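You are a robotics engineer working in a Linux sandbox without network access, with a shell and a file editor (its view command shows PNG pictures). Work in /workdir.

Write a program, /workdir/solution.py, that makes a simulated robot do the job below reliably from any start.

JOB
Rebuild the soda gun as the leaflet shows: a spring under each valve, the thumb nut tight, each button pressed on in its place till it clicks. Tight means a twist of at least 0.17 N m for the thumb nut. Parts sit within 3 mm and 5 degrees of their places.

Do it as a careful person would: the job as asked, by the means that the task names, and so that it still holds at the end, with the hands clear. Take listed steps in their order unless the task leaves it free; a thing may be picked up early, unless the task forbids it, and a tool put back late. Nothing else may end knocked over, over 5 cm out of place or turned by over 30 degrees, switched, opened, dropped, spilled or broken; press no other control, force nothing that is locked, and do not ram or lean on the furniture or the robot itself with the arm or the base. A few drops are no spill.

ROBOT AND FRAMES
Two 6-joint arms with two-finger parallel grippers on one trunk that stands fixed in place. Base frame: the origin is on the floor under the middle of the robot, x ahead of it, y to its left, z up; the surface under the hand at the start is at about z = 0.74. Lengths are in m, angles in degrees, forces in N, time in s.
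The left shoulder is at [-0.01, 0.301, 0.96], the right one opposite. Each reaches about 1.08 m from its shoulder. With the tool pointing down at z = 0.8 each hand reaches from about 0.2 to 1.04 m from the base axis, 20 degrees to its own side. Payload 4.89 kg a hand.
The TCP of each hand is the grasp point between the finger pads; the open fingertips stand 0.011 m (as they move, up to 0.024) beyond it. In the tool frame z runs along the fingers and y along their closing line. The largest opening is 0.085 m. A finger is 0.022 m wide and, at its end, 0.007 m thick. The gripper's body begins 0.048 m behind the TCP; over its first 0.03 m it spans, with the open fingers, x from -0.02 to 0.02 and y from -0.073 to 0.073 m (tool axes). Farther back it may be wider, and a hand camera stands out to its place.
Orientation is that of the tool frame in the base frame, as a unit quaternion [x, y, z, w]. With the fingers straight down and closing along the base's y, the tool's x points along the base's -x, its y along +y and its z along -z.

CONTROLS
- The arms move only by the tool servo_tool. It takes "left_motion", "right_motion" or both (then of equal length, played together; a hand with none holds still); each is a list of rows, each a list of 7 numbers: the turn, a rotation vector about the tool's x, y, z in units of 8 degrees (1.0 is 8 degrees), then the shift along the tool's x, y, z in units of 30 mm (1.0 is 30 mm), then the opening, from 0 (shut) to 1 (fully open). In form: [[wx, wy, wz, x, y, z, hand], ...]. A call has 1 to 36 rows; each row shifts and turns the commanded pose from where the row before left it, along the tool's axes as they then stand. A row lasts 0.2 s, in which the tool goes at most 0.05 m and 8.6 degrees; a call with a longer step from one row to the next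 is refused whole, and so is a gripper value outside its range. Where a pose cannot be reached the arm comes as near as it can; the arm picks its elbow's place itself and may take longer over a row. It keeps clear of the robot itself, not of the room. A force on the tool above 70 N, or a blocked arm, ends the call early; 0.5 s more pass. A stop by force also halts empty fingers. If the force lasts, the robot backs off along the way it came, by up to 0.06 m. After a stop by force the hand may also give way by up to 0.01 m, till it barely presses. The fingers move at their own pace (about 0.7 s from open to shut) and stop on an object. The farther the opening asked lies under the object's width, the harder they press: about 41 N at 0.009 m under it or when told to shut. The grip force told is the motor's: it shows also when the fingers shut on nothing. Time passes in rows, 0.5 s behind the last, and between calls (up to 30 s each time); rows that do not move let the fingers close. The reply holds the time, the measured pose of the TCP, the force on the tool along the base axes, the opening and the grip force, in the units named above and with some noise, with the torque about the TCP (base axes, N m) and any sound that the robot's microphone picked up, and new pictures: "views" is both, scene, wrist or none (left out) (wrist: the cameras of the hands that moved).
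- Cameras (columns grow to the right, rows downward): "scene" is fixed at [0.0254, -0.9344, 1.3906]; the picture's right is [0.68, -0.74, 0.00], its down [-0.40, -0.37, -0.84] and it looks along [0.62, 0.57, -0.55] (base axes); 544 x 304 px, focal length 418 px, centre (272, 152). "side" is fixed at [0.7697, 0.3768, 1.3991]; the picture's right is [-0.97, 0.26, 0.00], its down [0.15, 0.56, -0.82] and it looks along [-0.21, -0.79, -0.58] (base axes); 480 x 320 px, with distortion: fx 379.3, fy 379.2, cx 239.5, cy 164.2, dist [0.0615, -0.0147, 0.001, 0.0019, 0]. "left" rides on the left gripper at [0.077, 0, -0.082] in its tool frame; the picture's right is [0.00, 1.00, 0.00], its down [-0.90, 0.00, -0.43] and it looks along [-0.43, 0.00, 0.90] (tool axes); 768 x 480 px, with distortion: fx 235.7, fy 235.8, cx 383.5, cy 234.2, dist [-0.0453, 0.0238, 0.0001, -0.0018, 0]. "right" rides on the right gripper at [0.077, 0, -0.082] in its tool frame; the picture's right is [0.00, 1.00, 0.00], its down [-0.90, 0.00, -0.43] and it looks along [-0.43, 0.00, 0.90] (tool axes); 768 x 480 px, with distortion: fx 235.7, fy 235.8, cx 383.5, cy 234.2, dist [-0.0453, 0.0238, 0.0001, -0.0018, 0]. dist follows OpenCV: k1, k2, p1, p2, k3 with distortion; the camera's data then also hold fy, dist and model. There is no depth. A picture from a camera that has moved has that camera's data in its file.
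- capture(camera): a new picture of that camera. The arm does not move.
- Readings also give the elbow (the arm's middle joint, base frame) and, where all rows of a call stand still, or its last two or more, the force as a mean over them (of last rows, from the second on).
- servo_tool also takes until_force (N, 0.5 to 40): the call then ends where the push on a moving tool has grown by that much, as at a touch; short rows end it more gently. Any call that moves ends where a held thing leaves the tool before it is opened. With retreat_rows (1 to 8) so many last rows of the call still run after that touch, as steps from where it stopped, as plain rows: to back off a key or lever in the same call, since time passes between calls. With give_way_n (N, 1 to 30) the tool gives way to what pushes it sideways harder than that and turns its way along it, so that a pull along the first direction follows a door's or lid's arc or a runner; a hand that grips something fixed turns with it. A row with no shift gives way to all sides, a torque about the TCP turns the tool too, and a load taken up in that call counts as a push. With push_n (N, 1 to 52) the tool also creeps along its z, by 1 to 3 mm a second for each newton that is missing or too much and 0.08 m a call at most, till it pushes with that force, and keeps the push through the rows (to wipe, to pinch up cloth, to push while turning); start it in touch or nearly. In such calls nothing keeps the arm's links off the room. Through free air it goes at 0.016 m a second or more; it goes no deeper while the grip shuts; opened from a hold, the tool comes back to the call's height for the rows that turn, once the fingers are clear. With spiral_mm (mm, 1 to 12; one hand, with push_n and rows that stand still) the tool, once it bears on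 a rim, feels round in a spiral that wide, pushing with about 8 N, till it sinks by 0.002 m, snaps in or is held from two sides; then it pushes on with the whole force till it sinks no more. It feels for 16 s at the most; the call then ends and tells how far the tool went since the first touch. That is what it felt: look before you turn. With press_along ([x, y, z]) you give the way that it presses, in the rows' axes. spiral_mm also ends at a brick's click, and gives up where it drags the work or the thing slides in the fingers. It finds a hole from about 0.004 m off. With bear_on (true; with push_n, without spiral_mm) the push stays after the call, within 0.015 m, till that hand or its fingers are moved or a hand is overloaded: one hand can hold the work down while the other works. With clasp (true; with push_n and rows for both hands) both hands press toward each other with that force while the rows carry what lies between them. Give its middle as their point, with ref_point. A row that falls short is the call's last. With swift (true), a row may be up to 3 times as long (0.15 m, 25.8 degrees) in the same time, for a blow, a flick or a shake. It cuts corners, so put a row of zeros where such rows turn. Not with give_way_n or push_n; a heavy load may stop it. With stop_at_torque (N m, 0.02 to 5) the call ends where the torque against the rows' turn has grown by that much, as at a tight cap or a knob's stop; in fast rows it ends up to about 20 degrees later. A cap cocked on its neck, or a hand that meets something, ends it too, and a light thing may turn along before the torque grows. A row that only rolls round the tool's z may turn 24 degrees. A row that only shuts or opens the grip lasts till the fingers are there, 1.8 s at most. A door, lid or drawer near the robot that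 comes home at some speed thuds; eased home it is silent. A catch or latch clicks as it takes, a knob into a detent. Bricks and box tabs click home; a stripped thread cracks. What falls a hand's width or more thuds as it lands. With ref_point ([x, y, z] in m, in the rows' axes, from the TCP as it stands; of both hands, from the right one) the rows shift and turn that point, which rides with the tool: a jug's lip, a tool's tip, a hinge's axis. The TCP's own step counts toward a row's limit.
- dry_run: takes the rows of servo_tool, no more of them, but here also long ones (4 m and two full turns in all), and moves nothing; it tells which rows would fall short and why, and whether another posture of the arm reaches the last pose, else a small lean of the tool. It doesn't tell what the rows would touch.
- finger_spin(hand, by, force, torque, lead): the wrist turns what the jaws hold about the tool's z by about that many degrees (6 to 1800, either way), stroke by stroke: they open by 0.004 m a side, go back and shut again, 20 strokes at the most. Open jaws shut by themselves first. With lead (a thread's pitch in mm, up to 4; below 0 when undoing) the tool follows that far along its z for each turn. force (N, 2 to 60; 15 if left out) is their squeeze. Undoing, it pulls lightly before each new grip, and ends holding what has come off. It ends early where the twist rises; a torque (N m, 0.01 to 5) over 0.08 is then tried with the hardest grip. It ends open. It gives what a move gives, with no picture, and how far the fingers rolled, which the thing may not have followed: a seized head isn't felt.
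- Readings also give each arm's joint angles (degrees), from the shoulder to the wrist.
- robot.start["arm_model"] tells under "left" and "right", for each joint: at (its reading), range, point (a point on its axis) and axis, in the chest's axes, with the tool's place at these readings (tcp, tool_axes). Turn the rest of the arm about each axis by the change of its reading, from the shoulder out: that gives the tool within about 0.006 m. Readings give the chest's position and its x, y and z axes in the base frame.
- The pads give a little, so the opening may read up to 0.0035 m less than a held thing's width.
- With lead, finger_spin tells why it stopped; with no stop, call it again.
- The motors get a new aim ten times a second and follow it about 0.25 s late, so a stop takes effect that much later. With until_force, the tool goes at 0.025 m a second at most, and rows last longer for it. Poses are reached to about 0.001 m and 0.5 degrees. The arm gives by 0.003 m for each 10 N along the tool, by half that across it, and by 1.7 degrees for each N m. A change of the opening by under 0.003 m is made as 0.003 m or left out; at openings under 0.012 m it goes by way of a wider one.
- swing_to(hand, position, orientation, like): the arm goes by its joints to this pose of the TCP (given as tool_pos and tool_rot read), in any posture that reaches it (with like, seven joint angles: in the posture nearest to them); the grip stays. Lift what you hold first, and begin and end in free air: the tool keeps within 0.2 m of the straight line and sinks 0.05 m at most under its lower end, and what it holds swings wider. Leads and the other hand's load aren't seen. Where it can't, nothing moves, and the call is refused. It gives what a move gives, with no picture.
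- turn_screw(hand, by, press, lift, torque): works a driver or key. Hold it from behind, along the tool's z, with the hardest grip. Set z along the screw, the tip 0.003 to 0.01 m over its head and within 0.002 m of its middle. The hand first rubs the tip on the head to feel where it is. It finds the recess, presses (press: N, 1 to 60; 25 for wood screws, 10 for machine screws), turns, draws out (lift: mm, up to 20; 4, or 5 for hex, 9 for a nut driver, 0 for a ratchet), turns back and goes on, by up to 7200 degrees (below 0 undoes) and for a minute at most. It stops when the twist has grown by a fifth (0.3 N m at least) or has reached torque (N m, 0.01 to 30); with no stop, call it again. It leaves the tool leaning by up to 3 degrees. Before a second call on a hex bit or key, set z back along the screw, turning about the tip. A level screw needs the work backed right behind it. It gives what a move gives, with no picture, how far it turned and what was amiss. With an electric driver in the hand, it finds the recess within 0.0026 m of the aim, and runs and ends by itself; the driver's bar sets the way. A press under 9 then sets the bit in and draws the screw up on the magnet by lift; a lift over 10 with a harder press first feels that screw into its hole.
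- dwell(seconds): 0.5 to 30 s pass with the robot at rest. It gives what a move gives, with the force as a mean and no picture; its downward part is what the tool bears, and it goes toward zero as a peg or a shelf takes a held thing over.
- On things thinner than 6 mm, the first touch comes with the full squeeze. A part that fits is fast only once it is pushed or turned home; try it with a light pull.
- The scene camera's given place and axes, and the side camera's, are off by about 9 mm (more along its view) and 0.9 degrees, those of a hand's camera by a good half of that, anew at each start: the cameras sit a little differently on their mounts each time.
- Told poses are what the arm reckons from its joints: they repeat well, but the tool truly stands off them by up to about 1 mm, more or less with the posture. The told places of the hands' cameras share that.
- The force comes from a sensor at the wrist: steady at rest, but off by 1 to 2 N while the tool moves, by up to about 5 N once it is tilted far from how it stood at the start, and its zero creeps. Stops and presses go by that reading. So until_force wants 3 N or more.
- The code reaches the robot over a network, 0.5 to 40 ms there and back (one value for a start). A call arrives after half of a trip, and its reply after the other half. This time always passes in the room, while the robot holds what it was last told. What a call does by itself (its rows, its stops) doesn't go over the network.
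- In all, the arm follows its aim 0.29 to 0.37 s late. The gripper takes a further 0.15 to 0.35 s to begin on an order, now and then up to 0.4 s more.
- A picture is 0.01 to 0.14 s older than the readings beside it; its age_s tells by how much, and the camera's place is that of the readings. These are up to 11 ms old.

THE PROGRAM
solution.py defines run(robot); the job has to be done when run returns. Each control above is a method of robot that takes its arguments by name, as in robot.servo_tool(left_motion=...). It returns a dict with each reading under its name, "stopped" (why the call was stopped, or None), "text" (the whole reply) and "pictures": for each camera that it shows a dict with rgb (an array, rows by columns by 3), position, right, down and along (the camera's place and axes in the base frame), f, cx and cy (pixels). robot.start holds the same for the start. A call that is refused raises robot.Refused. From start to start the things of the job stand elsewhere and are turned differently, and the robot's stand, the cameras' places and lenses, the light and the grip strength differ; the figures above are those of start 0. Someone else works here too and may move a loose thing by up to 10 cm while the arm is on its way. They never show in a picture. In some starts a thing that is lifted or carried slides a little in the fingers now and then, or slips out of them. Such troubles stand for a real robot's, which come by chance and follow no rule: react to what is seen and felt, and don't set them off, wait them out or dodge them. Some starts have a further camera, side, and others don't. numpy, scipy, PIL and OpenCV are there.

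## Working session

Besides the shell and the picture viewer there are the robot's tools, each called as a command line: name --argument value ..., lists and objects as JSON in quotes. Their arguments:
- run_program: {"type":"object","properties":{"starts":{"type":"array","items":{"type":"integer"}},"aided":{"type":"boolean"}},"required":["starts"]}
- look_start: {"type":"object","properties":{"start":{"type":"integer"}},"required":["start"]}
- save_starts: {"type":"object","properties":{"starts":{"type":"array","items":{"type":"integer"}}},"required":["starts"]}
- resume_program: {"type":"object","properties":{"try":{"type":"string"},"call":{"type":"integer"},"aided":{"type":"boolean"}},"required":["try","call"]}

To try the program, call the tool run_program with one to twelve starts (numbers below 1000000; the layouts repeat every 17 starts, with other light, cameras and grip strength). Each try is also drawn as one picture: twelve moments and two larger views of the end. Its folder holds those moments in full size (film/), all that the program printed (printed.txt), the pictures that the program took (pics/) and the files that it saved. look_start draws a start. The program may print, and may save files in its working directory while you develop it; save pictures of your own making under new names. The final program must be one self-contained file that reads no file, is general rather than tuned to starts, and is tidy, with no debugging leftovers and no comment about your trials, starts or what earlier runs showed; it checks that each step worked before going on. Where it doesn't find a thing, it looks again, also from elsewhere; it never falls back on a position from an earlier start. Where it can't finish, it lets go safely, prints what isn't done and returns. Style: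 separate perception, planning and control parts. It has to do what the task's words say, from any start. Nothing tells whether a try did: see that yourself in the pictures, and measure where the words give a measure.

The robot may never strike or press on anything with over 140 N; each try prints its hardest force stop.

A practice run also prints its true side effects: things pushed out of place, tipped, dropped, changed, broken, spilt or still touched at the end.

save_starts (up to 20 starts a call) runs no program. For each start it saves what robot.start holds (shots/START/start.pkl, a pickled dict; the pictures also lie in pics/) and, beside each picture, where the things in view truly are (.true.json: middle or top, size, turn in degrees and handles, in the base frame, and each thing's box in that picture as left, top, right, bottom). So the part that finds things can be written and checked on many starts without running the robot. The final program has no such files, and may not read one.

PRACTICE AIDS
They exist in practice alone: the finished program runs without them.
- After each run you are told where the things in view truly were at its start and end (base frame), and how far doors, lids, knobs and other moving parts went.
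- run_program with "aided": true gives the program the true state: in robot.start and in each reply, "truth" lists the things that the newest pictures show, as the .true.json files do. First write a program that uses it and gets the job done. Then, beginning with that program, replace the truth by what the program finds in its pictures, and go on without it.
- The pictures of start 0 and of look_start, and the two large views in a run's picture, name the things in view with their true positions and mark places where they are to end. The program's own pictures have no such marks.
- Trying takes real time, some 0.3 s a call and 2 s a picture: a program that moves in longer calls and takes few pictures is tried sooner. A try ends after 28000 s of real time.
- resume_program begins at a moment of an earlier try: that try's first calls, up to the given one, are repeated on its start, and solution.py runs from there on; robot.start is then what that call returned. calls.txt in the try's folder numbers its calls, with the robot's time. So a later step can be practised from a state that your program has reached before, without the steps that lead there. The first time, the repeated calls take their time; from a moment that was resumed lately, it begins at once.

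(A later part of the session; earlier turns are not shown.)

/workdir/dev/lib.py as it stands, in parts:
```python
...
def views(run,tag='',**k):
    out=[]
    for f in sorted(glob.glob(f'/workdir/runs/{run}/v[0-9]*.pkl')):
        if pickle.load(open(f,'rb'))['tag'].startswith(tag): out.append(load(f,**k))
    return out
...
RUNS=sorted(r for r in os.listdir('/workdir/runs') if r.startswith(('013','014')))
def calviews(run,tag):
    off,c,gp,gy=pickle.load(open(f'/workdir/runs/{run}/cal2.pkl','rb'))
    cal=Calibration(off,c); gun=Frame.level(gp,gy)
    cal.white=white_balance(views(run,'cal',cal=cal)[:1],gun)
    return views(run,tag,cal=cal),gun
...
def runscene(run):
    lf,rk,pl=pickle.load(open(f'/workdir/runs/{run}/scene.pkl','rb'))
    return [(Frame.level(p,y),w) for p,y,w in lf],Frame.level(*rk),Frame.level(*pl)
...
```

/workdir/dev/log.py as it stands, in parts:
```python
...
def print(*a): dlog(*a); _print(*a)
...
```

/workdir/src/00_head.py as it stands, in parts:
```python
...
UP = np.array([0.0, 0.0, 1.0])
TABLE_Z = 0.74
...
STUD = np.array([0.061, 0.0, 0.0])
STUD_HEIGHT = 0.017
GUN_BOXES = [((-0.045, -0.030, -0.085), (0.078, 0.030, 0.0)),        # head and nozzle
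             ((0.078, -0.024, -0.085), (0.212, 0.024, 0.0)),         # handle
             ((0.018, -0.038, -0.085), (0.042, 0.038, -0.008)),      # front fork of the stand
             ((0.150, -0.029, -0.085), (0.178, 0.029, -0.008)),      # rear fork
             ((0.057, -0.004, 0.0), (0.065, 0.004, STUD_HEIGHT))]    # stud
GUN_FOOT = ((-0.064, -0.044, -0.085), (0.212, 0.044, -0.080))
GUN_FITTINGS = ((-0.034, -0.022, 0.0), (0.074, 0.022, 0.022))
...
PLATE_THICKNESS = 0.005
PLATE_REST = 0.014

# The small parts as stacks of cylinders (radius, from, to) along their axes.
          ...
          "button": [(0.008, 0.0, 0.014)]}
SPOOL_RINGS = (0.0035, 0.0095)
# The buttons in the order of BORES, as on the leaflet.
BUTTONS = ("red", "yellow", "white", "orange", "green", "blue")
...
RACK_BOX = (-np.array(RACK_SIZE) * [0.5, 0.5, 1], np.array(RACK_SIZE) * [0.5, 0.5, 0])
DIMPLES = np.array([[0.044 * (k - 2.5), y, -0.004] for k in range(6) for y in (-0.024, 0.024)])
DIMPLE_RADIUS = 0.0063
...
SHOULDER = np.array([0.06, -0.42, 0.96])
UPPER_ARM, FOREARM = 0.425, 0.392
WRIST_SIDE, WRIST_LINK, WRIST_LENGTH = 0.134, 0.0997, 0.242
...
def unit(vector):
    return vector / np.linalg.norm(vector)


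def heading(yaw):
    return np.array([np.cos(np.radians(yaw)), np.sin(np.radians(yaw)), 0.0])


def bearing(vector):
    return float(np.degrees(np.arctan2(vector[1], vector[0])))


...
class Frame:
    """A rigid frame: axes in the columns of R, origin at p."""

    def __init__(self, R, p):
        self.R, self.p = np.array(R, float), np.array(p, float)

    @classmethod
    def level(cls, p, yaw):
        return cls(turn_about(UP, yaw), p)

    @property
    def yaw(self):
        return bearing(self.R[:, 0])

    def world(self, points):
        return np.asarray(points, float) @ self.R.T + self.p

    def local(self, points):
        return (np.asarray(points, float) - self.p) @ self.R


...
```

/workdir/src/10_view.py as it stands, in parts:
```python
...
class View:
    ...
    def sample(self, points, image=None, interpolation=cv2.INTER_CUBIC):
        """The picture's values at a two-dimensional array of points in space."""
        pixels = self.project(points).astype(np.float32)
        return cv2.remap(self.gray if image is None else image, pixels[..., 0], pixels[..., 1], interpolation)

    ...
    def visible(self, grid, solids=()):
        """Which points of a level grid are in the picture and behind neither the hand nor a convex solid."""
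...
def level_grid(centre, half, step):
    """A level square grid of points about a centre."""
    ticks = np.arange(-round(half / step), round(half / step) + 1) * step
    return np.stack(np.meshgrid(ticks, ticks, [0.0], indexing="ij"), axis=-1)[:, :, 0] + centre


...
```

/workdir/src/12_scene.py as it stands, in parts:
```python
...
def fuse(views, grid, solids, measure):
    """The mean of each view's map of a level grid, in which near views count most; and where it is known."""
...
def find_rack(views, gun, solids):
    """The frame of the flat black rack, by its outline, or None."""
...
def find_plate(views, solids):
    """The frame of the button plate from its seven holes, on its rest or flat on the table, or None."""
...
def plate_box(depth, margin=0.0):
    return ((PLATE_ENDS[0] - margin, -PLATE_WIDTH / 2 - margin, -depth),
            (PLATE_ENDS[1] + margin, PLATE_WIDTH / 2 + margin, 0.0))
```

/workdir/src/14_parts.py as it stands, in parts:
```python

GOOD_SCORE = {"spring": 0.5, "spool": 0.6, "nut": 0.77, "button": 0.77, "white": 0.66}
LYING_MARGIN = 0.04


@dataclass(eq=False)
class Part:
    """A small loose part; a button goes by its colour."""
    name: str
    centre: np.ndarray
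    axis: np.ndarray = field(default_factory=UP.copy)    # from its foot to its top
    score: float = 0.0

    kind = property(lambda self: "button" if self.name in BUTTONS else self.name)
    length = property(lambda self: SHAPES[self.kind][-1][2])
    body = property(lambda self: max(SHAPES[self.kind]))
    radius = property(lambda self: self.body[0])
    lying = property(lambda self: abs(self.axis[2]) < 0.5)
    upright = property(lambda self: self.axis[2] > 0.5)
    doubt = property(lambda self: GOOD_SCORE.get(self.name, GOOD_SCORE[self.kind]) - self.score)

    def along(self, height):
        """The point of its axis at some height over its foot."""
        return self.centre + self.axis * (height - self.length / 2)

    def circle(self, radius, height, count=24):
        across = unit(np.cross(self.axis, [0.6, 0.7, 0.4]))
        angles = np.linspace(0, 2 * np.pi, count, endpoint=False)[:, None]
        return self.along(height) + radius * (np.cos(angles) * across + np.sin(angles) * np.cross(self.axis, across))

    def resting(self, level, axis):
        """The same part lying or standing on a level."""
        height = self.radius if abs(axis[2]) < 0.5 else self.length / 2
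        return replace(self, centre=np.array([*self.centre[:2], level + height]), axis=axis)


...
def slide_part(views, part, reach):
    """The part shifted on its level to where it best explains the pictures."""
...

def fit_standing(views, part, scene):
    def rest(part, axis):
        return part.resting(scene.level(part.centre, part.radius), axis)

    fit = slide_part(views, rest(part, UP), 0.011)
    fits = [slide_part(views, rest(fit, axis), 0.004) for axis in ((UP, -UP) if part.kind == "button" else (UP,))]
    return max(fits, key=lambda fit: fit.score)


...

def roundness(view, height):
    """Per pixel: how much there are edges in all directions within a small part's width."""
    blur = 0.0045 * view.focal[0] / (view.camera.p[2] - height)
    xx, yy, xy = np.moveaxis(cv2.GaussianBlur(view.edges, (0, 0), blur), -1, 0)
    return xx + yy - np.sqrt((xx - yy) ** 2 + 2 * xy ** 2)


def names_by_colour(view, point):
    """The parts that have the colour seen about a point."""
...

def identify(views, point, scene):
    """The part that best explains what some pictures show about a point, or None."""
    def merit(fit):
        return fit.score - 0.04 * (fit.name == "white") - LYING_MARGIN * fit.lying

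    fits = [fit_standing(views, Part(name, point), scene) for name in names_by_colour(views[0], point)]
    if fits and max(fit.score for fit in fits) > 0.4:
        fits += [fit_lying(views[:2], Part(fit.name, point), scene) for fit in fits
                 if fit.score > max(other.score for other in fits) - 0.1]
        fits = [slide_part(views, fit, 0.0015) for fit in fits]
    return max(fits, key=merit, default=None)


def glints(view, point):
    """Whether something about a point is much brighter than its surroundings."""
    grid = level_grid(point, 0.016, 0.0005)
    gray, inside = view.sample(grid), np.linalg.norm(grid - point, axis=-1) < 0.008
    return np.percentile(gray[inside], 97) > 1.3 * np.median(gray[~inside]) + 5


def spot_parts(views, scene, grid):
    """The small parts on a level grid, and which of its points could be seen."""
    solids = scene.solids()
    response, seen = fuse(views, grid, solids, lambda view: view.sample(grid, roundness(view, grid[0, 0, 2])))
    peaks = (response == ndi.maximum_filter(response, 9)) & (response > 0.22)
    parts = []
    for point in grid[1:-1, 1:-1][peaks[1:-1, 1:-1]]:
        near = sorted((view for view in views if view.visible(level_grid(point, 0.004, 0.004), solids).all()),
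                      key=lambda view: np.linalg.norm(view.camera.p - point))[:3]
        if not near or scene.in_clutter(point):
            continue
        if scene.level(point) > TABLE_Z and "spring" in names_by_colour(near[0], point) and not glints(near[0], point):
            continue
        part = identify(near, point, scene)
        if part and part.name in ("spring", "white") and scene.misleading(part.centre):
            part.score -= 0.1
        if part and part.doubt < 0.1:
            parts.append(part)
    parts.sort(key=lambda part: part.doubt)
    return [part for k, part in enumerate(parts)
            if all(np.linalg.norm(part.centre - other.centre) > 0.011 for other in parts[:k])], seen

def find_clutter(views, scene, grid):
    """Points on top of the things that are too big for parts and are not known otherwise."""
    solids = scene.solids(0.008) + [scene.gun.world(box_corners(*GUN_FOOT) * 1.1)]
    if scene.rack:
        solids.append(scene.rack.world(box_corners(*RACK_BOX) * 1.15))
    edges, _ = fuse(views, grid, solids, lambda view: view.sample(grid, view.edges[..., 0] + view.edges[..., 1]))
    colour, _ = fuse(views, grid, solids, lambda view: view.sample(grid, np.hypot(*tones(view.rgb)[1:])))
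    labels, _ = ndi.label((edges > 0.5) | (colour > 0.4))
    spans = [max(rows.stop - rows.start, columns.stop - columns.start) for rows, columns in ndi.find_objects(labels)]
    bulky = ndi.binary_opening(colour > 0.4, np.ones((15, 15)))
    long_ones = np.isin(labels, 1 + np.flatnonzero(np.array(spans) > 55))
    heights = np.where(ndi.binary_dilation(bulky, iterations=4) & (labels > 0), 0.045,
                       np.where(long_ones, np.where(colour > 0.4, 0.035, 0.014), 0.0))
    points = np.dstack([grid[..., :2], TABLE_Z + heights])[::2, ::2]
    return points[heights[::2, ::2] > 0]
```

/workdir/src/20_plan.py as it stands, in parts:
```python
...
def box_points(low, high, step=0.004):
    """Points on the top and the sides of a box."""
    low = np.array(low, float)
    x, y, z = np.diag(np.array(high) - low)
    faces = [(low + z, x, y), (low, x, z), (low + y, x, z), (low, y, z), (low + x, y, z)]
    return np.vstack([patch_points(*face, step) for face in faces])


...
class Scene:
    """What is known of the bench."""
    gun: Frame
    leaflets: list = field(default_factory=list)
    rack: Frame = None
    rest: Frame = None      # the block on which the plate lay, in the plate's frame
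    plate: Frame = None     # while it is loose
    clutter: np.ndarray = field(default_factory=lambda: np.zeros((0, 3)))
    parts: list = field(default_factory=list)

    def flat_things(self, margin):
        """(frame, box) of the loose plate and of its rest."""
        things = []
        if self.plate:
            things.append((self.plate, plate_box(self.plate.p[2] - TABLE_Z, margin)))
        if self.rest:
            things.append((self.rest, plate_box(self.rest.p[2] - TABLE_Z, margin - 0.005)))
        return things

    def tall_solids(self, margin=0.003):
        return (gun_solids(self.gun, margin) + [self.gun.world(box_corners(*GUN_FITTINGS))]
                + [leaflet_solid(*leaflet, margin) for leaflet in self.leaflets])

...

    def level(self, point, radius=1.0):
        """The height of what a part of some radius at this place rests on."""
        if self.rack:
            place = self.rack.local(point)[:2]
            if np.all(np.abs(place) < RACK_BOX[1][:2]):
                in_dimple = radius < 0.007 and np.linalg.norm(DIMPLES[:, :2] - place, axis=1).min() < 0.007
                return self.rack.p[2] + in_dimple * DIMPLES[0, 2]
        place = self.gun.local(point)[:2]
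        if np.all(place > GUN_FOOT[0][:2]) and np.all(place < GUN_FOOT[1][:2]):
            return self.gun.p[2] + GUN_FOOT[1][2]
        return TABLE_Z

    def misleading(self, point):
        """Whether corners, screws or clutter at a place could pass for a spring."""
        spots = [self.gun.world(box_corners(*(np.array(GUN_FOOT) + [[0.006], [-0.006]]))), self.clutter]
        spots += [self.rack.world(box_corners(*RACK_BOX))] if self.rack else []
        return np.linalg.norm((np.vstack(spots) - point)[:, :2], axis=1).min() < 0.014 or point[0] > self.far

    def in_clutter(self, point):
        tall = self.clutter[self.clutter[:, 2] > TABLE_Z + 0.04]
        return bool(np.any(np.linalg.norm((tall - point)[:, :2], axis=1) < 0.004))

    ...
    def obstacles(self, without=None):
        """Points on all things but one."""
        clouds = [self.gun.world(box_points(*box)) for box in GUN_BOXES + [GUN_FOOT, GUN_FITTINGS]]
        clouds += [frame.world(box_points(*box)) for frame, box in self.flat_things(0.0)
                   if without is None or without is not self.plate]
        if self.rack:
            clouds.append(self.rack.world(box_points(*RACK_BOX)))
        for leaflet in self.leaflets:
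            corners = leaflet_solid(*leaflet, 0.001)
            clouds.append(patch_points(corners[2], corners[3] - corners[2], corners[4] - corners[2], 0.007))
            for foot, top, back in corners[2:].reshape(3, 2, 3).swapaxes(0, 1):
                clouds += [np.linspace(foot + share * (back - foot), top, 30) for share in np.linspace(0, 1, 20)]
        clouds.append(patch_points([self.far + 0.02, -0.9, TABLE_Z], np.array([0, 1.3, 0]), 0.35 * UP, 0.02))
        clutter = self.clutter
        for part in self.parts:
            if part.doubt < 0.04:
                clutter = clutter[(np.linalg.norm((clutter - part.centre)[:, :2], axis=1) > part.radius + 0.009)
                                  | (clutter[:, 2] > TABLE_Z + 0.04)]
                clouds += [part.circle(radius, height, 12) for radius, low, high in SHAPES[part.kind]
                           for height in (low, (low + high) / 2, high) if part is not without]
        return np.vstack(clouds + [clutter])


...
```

View /workdir/pics/a.png

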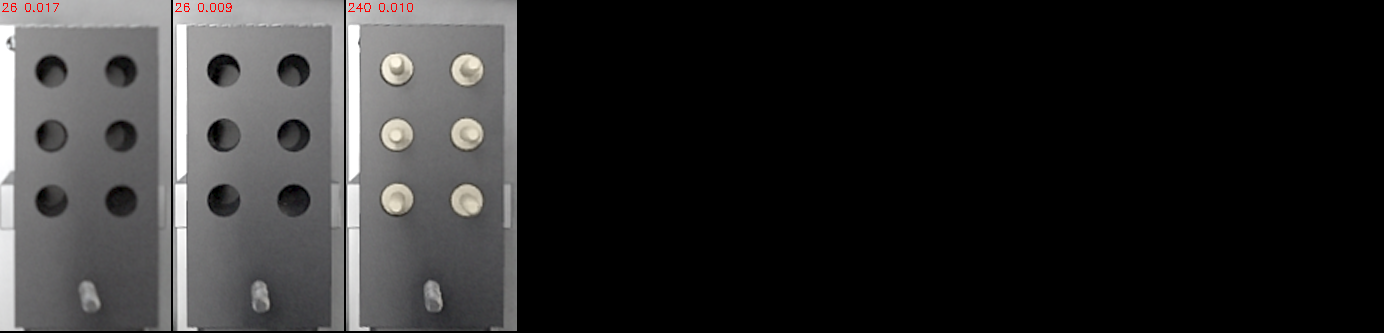

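```bash
cd /workdir; python3 - <<'E'
f='src/14_parts.py'; s=open(f).read()
s=s.replace('''GOOD_SCORE = {"spring": 0.5, "spool": 0.6, "nut": 0.77, "button": 0.77, "white": 0.66}
LYING_MARGIN = 0.04
''','''# The match below which something is no part of a kind, and the one above which it surely is.
SCORE_RANGE = {"spring": (0.45, 0.6), "spool": (0.5, 0.62), "nut": (0.56, 0.76), "button": (0.6, 0.76),
               "white": (0.46, 0.66)}
''')
s=s.replace('''    doubt = property(lambda self: GOOD_SCORE.get(self.name, GOOD_SCORE[self.kind]) - self.score)
''','''
    @property
    def doubt(self):
        """From 0 for a sure find to 1 for one that barely counts."""
        least, sure = SCORE_RANGE.get(self.name, SCORE_RANGE[self.kind])
        return (sure - self.score) / (sure - least)
''')
a=s.index("def fit_standing"); b=s.index("def roundness")
s=s[:a]+'''def socket_darkness(views, button):
    """How much darker the middle of a button's foot is than the face round it, if any picture shows that."""
    facing = [unit(button.centre - view.camera.p) @ button.axis for view in views]
    if max(facing) < 0.3:
        return 0.18
    view = views[np.argmax(facing)]
    inner, outer = (np.median(view.sample(button.circle(radius, 0.0)[None]).clip(0)) for radius in (0.0015, 0.0063))
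    return np.log((outer + 6) / (inner + 6))


def right_way_round(views, part):
    """The part as it is or end for end, whichever the pictures bear out."""
    if part.kind == "spring" or part.kind == "spool" and not part.lying:
        return part
    fits = [slide_part(views, replace(part, axis=sign * part.axis), 0.004) for sign in (1, -1)]
    return max(fits, key=partial(socket_darkness, views) if part.kind == "button" else lambda fit: fit.score)


def fit_standing(views, part, scene):
    for reach in (0.011, 0.004):
        part = slide_part(views, part.resting(scene.level(part.centre, part.radius), UP), reach)
    return right_way_round(views, part)


def fit_lying(views, part, scene):
    level = scene.level(part.centre)
    span = 180 if part.kind in ("spring", "button") else 360
    lying = max((slide_part(views, part.resting(level, heading(yaw)), 0.012) for yaw in range(0, span, 20)),
                key=lambda fit: fit.score)
    yaw = bearing(lying.axis)
    lying = max((slide_part(views, replace(lying, axis=heading(yaw + turn)), 0.003) for turn in range(-12, 13, 3)),
                key=lambda fit: fit.score)
    return right_way_round(views, lying)


'''+s[b:]
a=s.index("def identify"); b=s.index("def find_clutter")
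s=s[:a]+'''def identify(views, point, scene):
    """The part that best explains what some pictures show about a point, or None."""
    fits = [fit_standing(views, Part(name, point), scene) for name in names_by_colour(views[0], point)]
    best = max((fit.score for fit in fits), default=0.0)
    fits += [fit_lying(views, Part(fit.name, point), scene) for fit in fits
             if fit.score > max(0.3, best - 0.15) and best > 0.38]
    part = max(fits, key=lambda fit: fit.score - 0.04 * (fit.name == "white") - 0.015 * fit.lying, default=None)
    return part and slide_part(views, part, 0.0015)


def glints(view, point):
    """Whether something about a point is much brighter than its surroundings."""
    grid = level_grid(point, 0.016, 0.0005)
    gray, inside = view.sample(grid), np.linalg.norm(grid - point, axis=-1) < 0.008
    return np.percentile(gray[inside], 97) > 1.3 * np.median(gray[~inside]) + 5


def spot_parts(views, scene, grid):
    """The small parts on a level grid, on the bench or on the gun, and which of its points could be seen."""
    height = grid[0, 0, 2]
    on_gun = height > scene.gun.p[2]
    solids = [] if on_gun else scene.solids()
    response, seen = fuse(views, grid, solids, lambda view: view.sample(grid, roundness(view, height)))
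    peaks = (response == ndi.maximum_filter(response, 9)) & (response > 0.17)
    parts = []
    for point in grid[1:-1, 1:-1][peaks[1:-1, 1:-1]]:
        if scene.on_gun(point) != on_gun or scene.in_clutter(point):
            continue
        near = sorted((view for view in views if view.visible(level_grid(point, 0.004, 0.004), solids).all()),
                      key=lambda view: np.linalg.norm(view.camera.p - point))[:3]
        if not near or (scene.level(point) > TABLE_Z and "spring" in names_by_colour(near[0], point)
                        and not glints(near[0], point)):
            continue
        part = identify(near, point, scene)
        if part and not on_gun and scene.misleading(part.centre):
            part.score -= 0.1
        if part and part.doubt < 1:
            parts.append(part)
    parts.sort(key=lambda part: part.doubt)
    return [part for k, part in enumerate(parts)
            if all(np.linalg.norm(part.centre - other.centre) > 0.011 for other in parts[:k])], seen


'''+s[b:]
open(f,'w').write(s)

f='src/20_plan.py'; s=open(f).read()
s=s.replace('''    parts: list = field(default_factory=list)

''','''    parts: list = field(default_factory=list)       # the loose ones
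    fitted: list = field(default_factory=list)      # those that stand on the gun
    covered: bool = False   # whether the plate is on

''',1)
s=s.replace('''    def level(self, point, radius=1.0):
        """The height of what a part of some radius at this place rests on."""
''','''    def on_gun(self, point):
        return within(self.gun.local(point), GUN_BOXES[0])

    def level(self, point, radius=1.0):
        """The height of what a standing part of some radius, or a lying one, rests on at a place."""
        if self.on_gun(point):
            on_stud = 0.01 < radius < 1 and np.linalg.norm((self.gun.local(point) - STUD)[:2]) < 0.003
            return self.gun.p[2] + (STUD_HEIGHT - NUT_ENTRY if on_stud else self.covered * PLATE_SEAT)
''')
s=s.replace('''        if self.rack:
            place = self.rack.local(point)[:2]
            if np.all(np.abs(place) < RACK_BOX[1][:2]):
                in_dimple = radius < 0.007 and np.linalg.norm(DIMPLES[:, :2] - place, axis=1).min() < 0.007
                return self.rack.p[2] + in_dimple * DIMPLES[0, 2]
        place = self.gun.local(point)[:2]
        if np.all(place > GUN_FOOT[0][:2]) and np.all(place < GUN_FOOT[1][:2]):
''','''        if self.rack and within(self.rack.local(point), RACK_BOX):
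            gaps = np.linalg.norm((DIMPLES - self.rack.local(point))[:, :2], axis=1)
            return self.rack.p[2] + (radius < DIMPLE_RADIUS and gaps.min() < 0.005) * DIMPLES[0, 2]
        if within(self.gun.local(point), GUN_FOOT):
''')
s=s.replace('''could pass for a spring."""''','''could pass for a part."""''')
s=s.replace('''        return np.linalg.norm((np.vstack(spots) - point)[:, :2], axis=1).min() < 0.014 or point[0] > self.far
''','''        return (np.linalg.norm((np.vstack(spots) - point)[:, :2], axis=1).min() < 0.014
                or not NEAREST_X < point[0] < self.far)
''')
s=s.replace('''for box in GUN_BOXES + [GUN_FOOT, GUN_FITTINGS]]
''','''for box in GUN_BOXES + [GUN_FOOT]]
        if self.covered:
            clouds.append(self.gun.world(box_points(*plate_box(PLATE_THICKNESS)) + UP * PLATE_SEAT))
''')
s=s.replace('''        for part in self.parts:
            if part.doubt < 0.04:
''','''        for part in self.parts + self.fitted:
            if part.doubt < 0.8:
''')
s=s.replace('''@dataclass
class Scene:''','''def within(point, box):
    """Whether a point lies over or under a box."""
    return bool(np.all(point[:2] > box[0][:2]) and np.all(point[:2] < box[1][:2]))


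@dataclass
class Scene:''')
open(f,'w').write(s)
f='src/00_head.py'; s=open(f).read()
s=s.replace("PLATE_REST = 0.014\n","PLATE_REST = 0.014      # the height of the block on which it lies at first\nPLATE_SEAT = 0.0055     # its top face over the gun's once it is on\n")
s=s.replace("SPOOL_RINGS =","STEM_TOP = 0.016        # of a seated spool, over the gun's top face\nNUT_ENTRY = 0.005       # how far the nut sinks onto the stud before its thread bites\nSPOOL_RINGS =")
s=s.replace("UPPER_ARM, FOREARM =","NEAREST_X = 0.31\nUPPER_ARM, FOREARM =")
open(f,'w').write(s)
E
cat > dev/u12.py <<'E'
exec(open('/workdir/dev/lib.py').read())
import time
runs=RUNS[int(sys.argv[1])::2]
for r in runs:
    vs,gun=calviews(r,'surv'); vs=vs[:9]; lf,rk,pl=runscene(r)
    t=time.time()
    sc=Scene(gun,lf); sc.plate=sc.rest=find_plate(vs,sc.tall_solids()); sc.rack=find_rack(vs,gun,sc.solids())
    grid = level_grid([gun.p[0] - 0.06, gun.p[1] - 0.07, TABLE_Z + 0.007], 0.46, 0.002)
    sc.clutter=find_clutter(vs,sc,grid); parts,_=spot_parts(vs,sc,grid); sc.parts=parts
    pickle.dump(dict(gun=(gun.p,gun.yaw),leaflets=[((f.p,f.yaw),w) for f,w in lf],rack=(sc.rack.p,sc.rack.yaw),rest=(sc.rest.p,sc.rest.yaw),plate=(sc.plate.p,sc.plate.yaw),clutter=sc.clutter,parts=[(p.name,p.centre,p.axis,p.score) for p in parts]),open(f'runs/{r}/scene2.pkl','wb'))
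    out=[]
    for n,c in (('spring',6),('spool',6),('nut',1))+tuple((b,1) for b in BUTTONS):
        ps=[p for p in parts if p.name==n]; f=lambda p:'%.2f%s'%(p.score,'L' if p.lying else '' if p.upright else 'D')
        out.append(n[:3]+' '+(f(ps[c-1]) if len(ps)>=c else 'MISS')+('(%s%s)'%(f(ps[c]),'+%d'%(len(ps)-c-1) if len(ps)>c+1 else '') if len(ps)>c else ''))
    print(int(r[-4:])%17,'%.0fs'%(time.time()-t),' '.join(out),flush=True)
E
export OMP_NUM_THREADS=1 OPENBLAS_NUM_THREADS=1; (python3 dev/u12.py 0 > /tmp/a0.txt 2>&1 &) ; python3 dev/u12.py 1 > /tmp/a1.txt 2>&1; sleep 40; sort -n /tmp/a0.txt /tmp/a1.txt
```

```text
0 32s spr 0.56 spo 0.70 nut 0.87 red 0.85 yel 0.89(0.71+1) whi 0.76(0.51L) ora 0.86 gre 0.86 blu 0.85
1 38s spr 0.54 spo 0.64 nut 0.86 red 0.84 yel 0.86(0.71) whi 0.70(0.56L+1) ora 0.89 gre 0.86 blu 0.84
2 27s spr 0.57 spo 0.70 nut 0.90 red 0.87 yel 0.89(0.71) whi 0.78(0.49L+1) ora 0.89 gre 0.87 blu 0.89
3 25s spr 0.52L spo 0.72 nut 0.88 red 0.86 yel 0.87 whi 0.77(0.49L+1) ora 0.88 gre 0.87 blu 0.88
4 30s spr 0.55 spo 0.70 nut 0.89 red 0.91 yel 0.87(0.71) whi 0.70(0.49L+1) ora 0.90 gre 0.89 blu 0.88
5 24s spr 0.58(0.56L) spo 0.71 nut 0.90 red 0.88 yel 0.89(0.62) whi 0.76(0.49L) ora 0.89 gre 0.79 blu 0.86
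6 28s spr 0.53 spo 0.73 nut 0.86 red 0.85 yel 0.84(0.62) whi 0.76(0.51L+2) ora 0.84 gre 0.84 blu 0.82
7 30s spr 0.48 spo 0.69 nut 0.87 red 0.84 yel 0.90(0.74+1) whi 0.72(0.47+1) ora 0.88 gre 0.85 blu 0.88
8 30s spr 0.51 spo 0.68 nut 0.87 red 0.87 yel 0.90(0.70) whi 0.72(0.47+1) ora 0.90 gre 0.87 blu 0.82
9 31s spr 0.54 spo 0.70 nut 0.88 red 0.89 yel 0.88(0.61) whi 0.76(0.47) ora 0.89 gre 0.79 blu 0.88
10 32s spr 0.50 spo 0.71 nut 0.88 red 0.87 yel 0.85(0.72+1) whi 0.72(0.50L+1) ora 0.85 gre 0.83 blu 0.80
11 33s spr 0.56 spo 0.71 nut 0.87 red 0.87 yel 0.90(0.62) whi 0.75(0.50L+1) ora 0.90 gre 0.85 blu 0.90
12 29s spr 0.53 spo 0.66 nut 0.86 red 0.86 yel 0.89(0.68) whi 0.73(0.49+1) ora 0.86 gre 0.84 blu 0.88
13 32s spr 0.55(0.53L) spo 0.70 nut 0.90 red 0.88 yel 0.87(0.63) whi 0.76(0.49L+1) ora 0.91 gre 0.84 blu 0.89
14 30s spr 0.53 spo 0.73 nut 0.88 red 0.86 yel 0.86 whi 0.74(0.49L+1) ora 0.87 gre 0.87 blu 0.88
15 36s spr 0.56L(0.50) spo 0.70 nut 0.88 red 0.88 yel 0.88(0.61) whi 0.72(0.48L+1) ora 0.89 gre 0.84 blu 0.85
16 29s spr 0.55(0.50L+1) spo 0.70 nut 0.87 red 0.91 yel 0.88(0.64) whi 0.74(0.50L) ora 0.88 gre 0.86 blu 0.90
```

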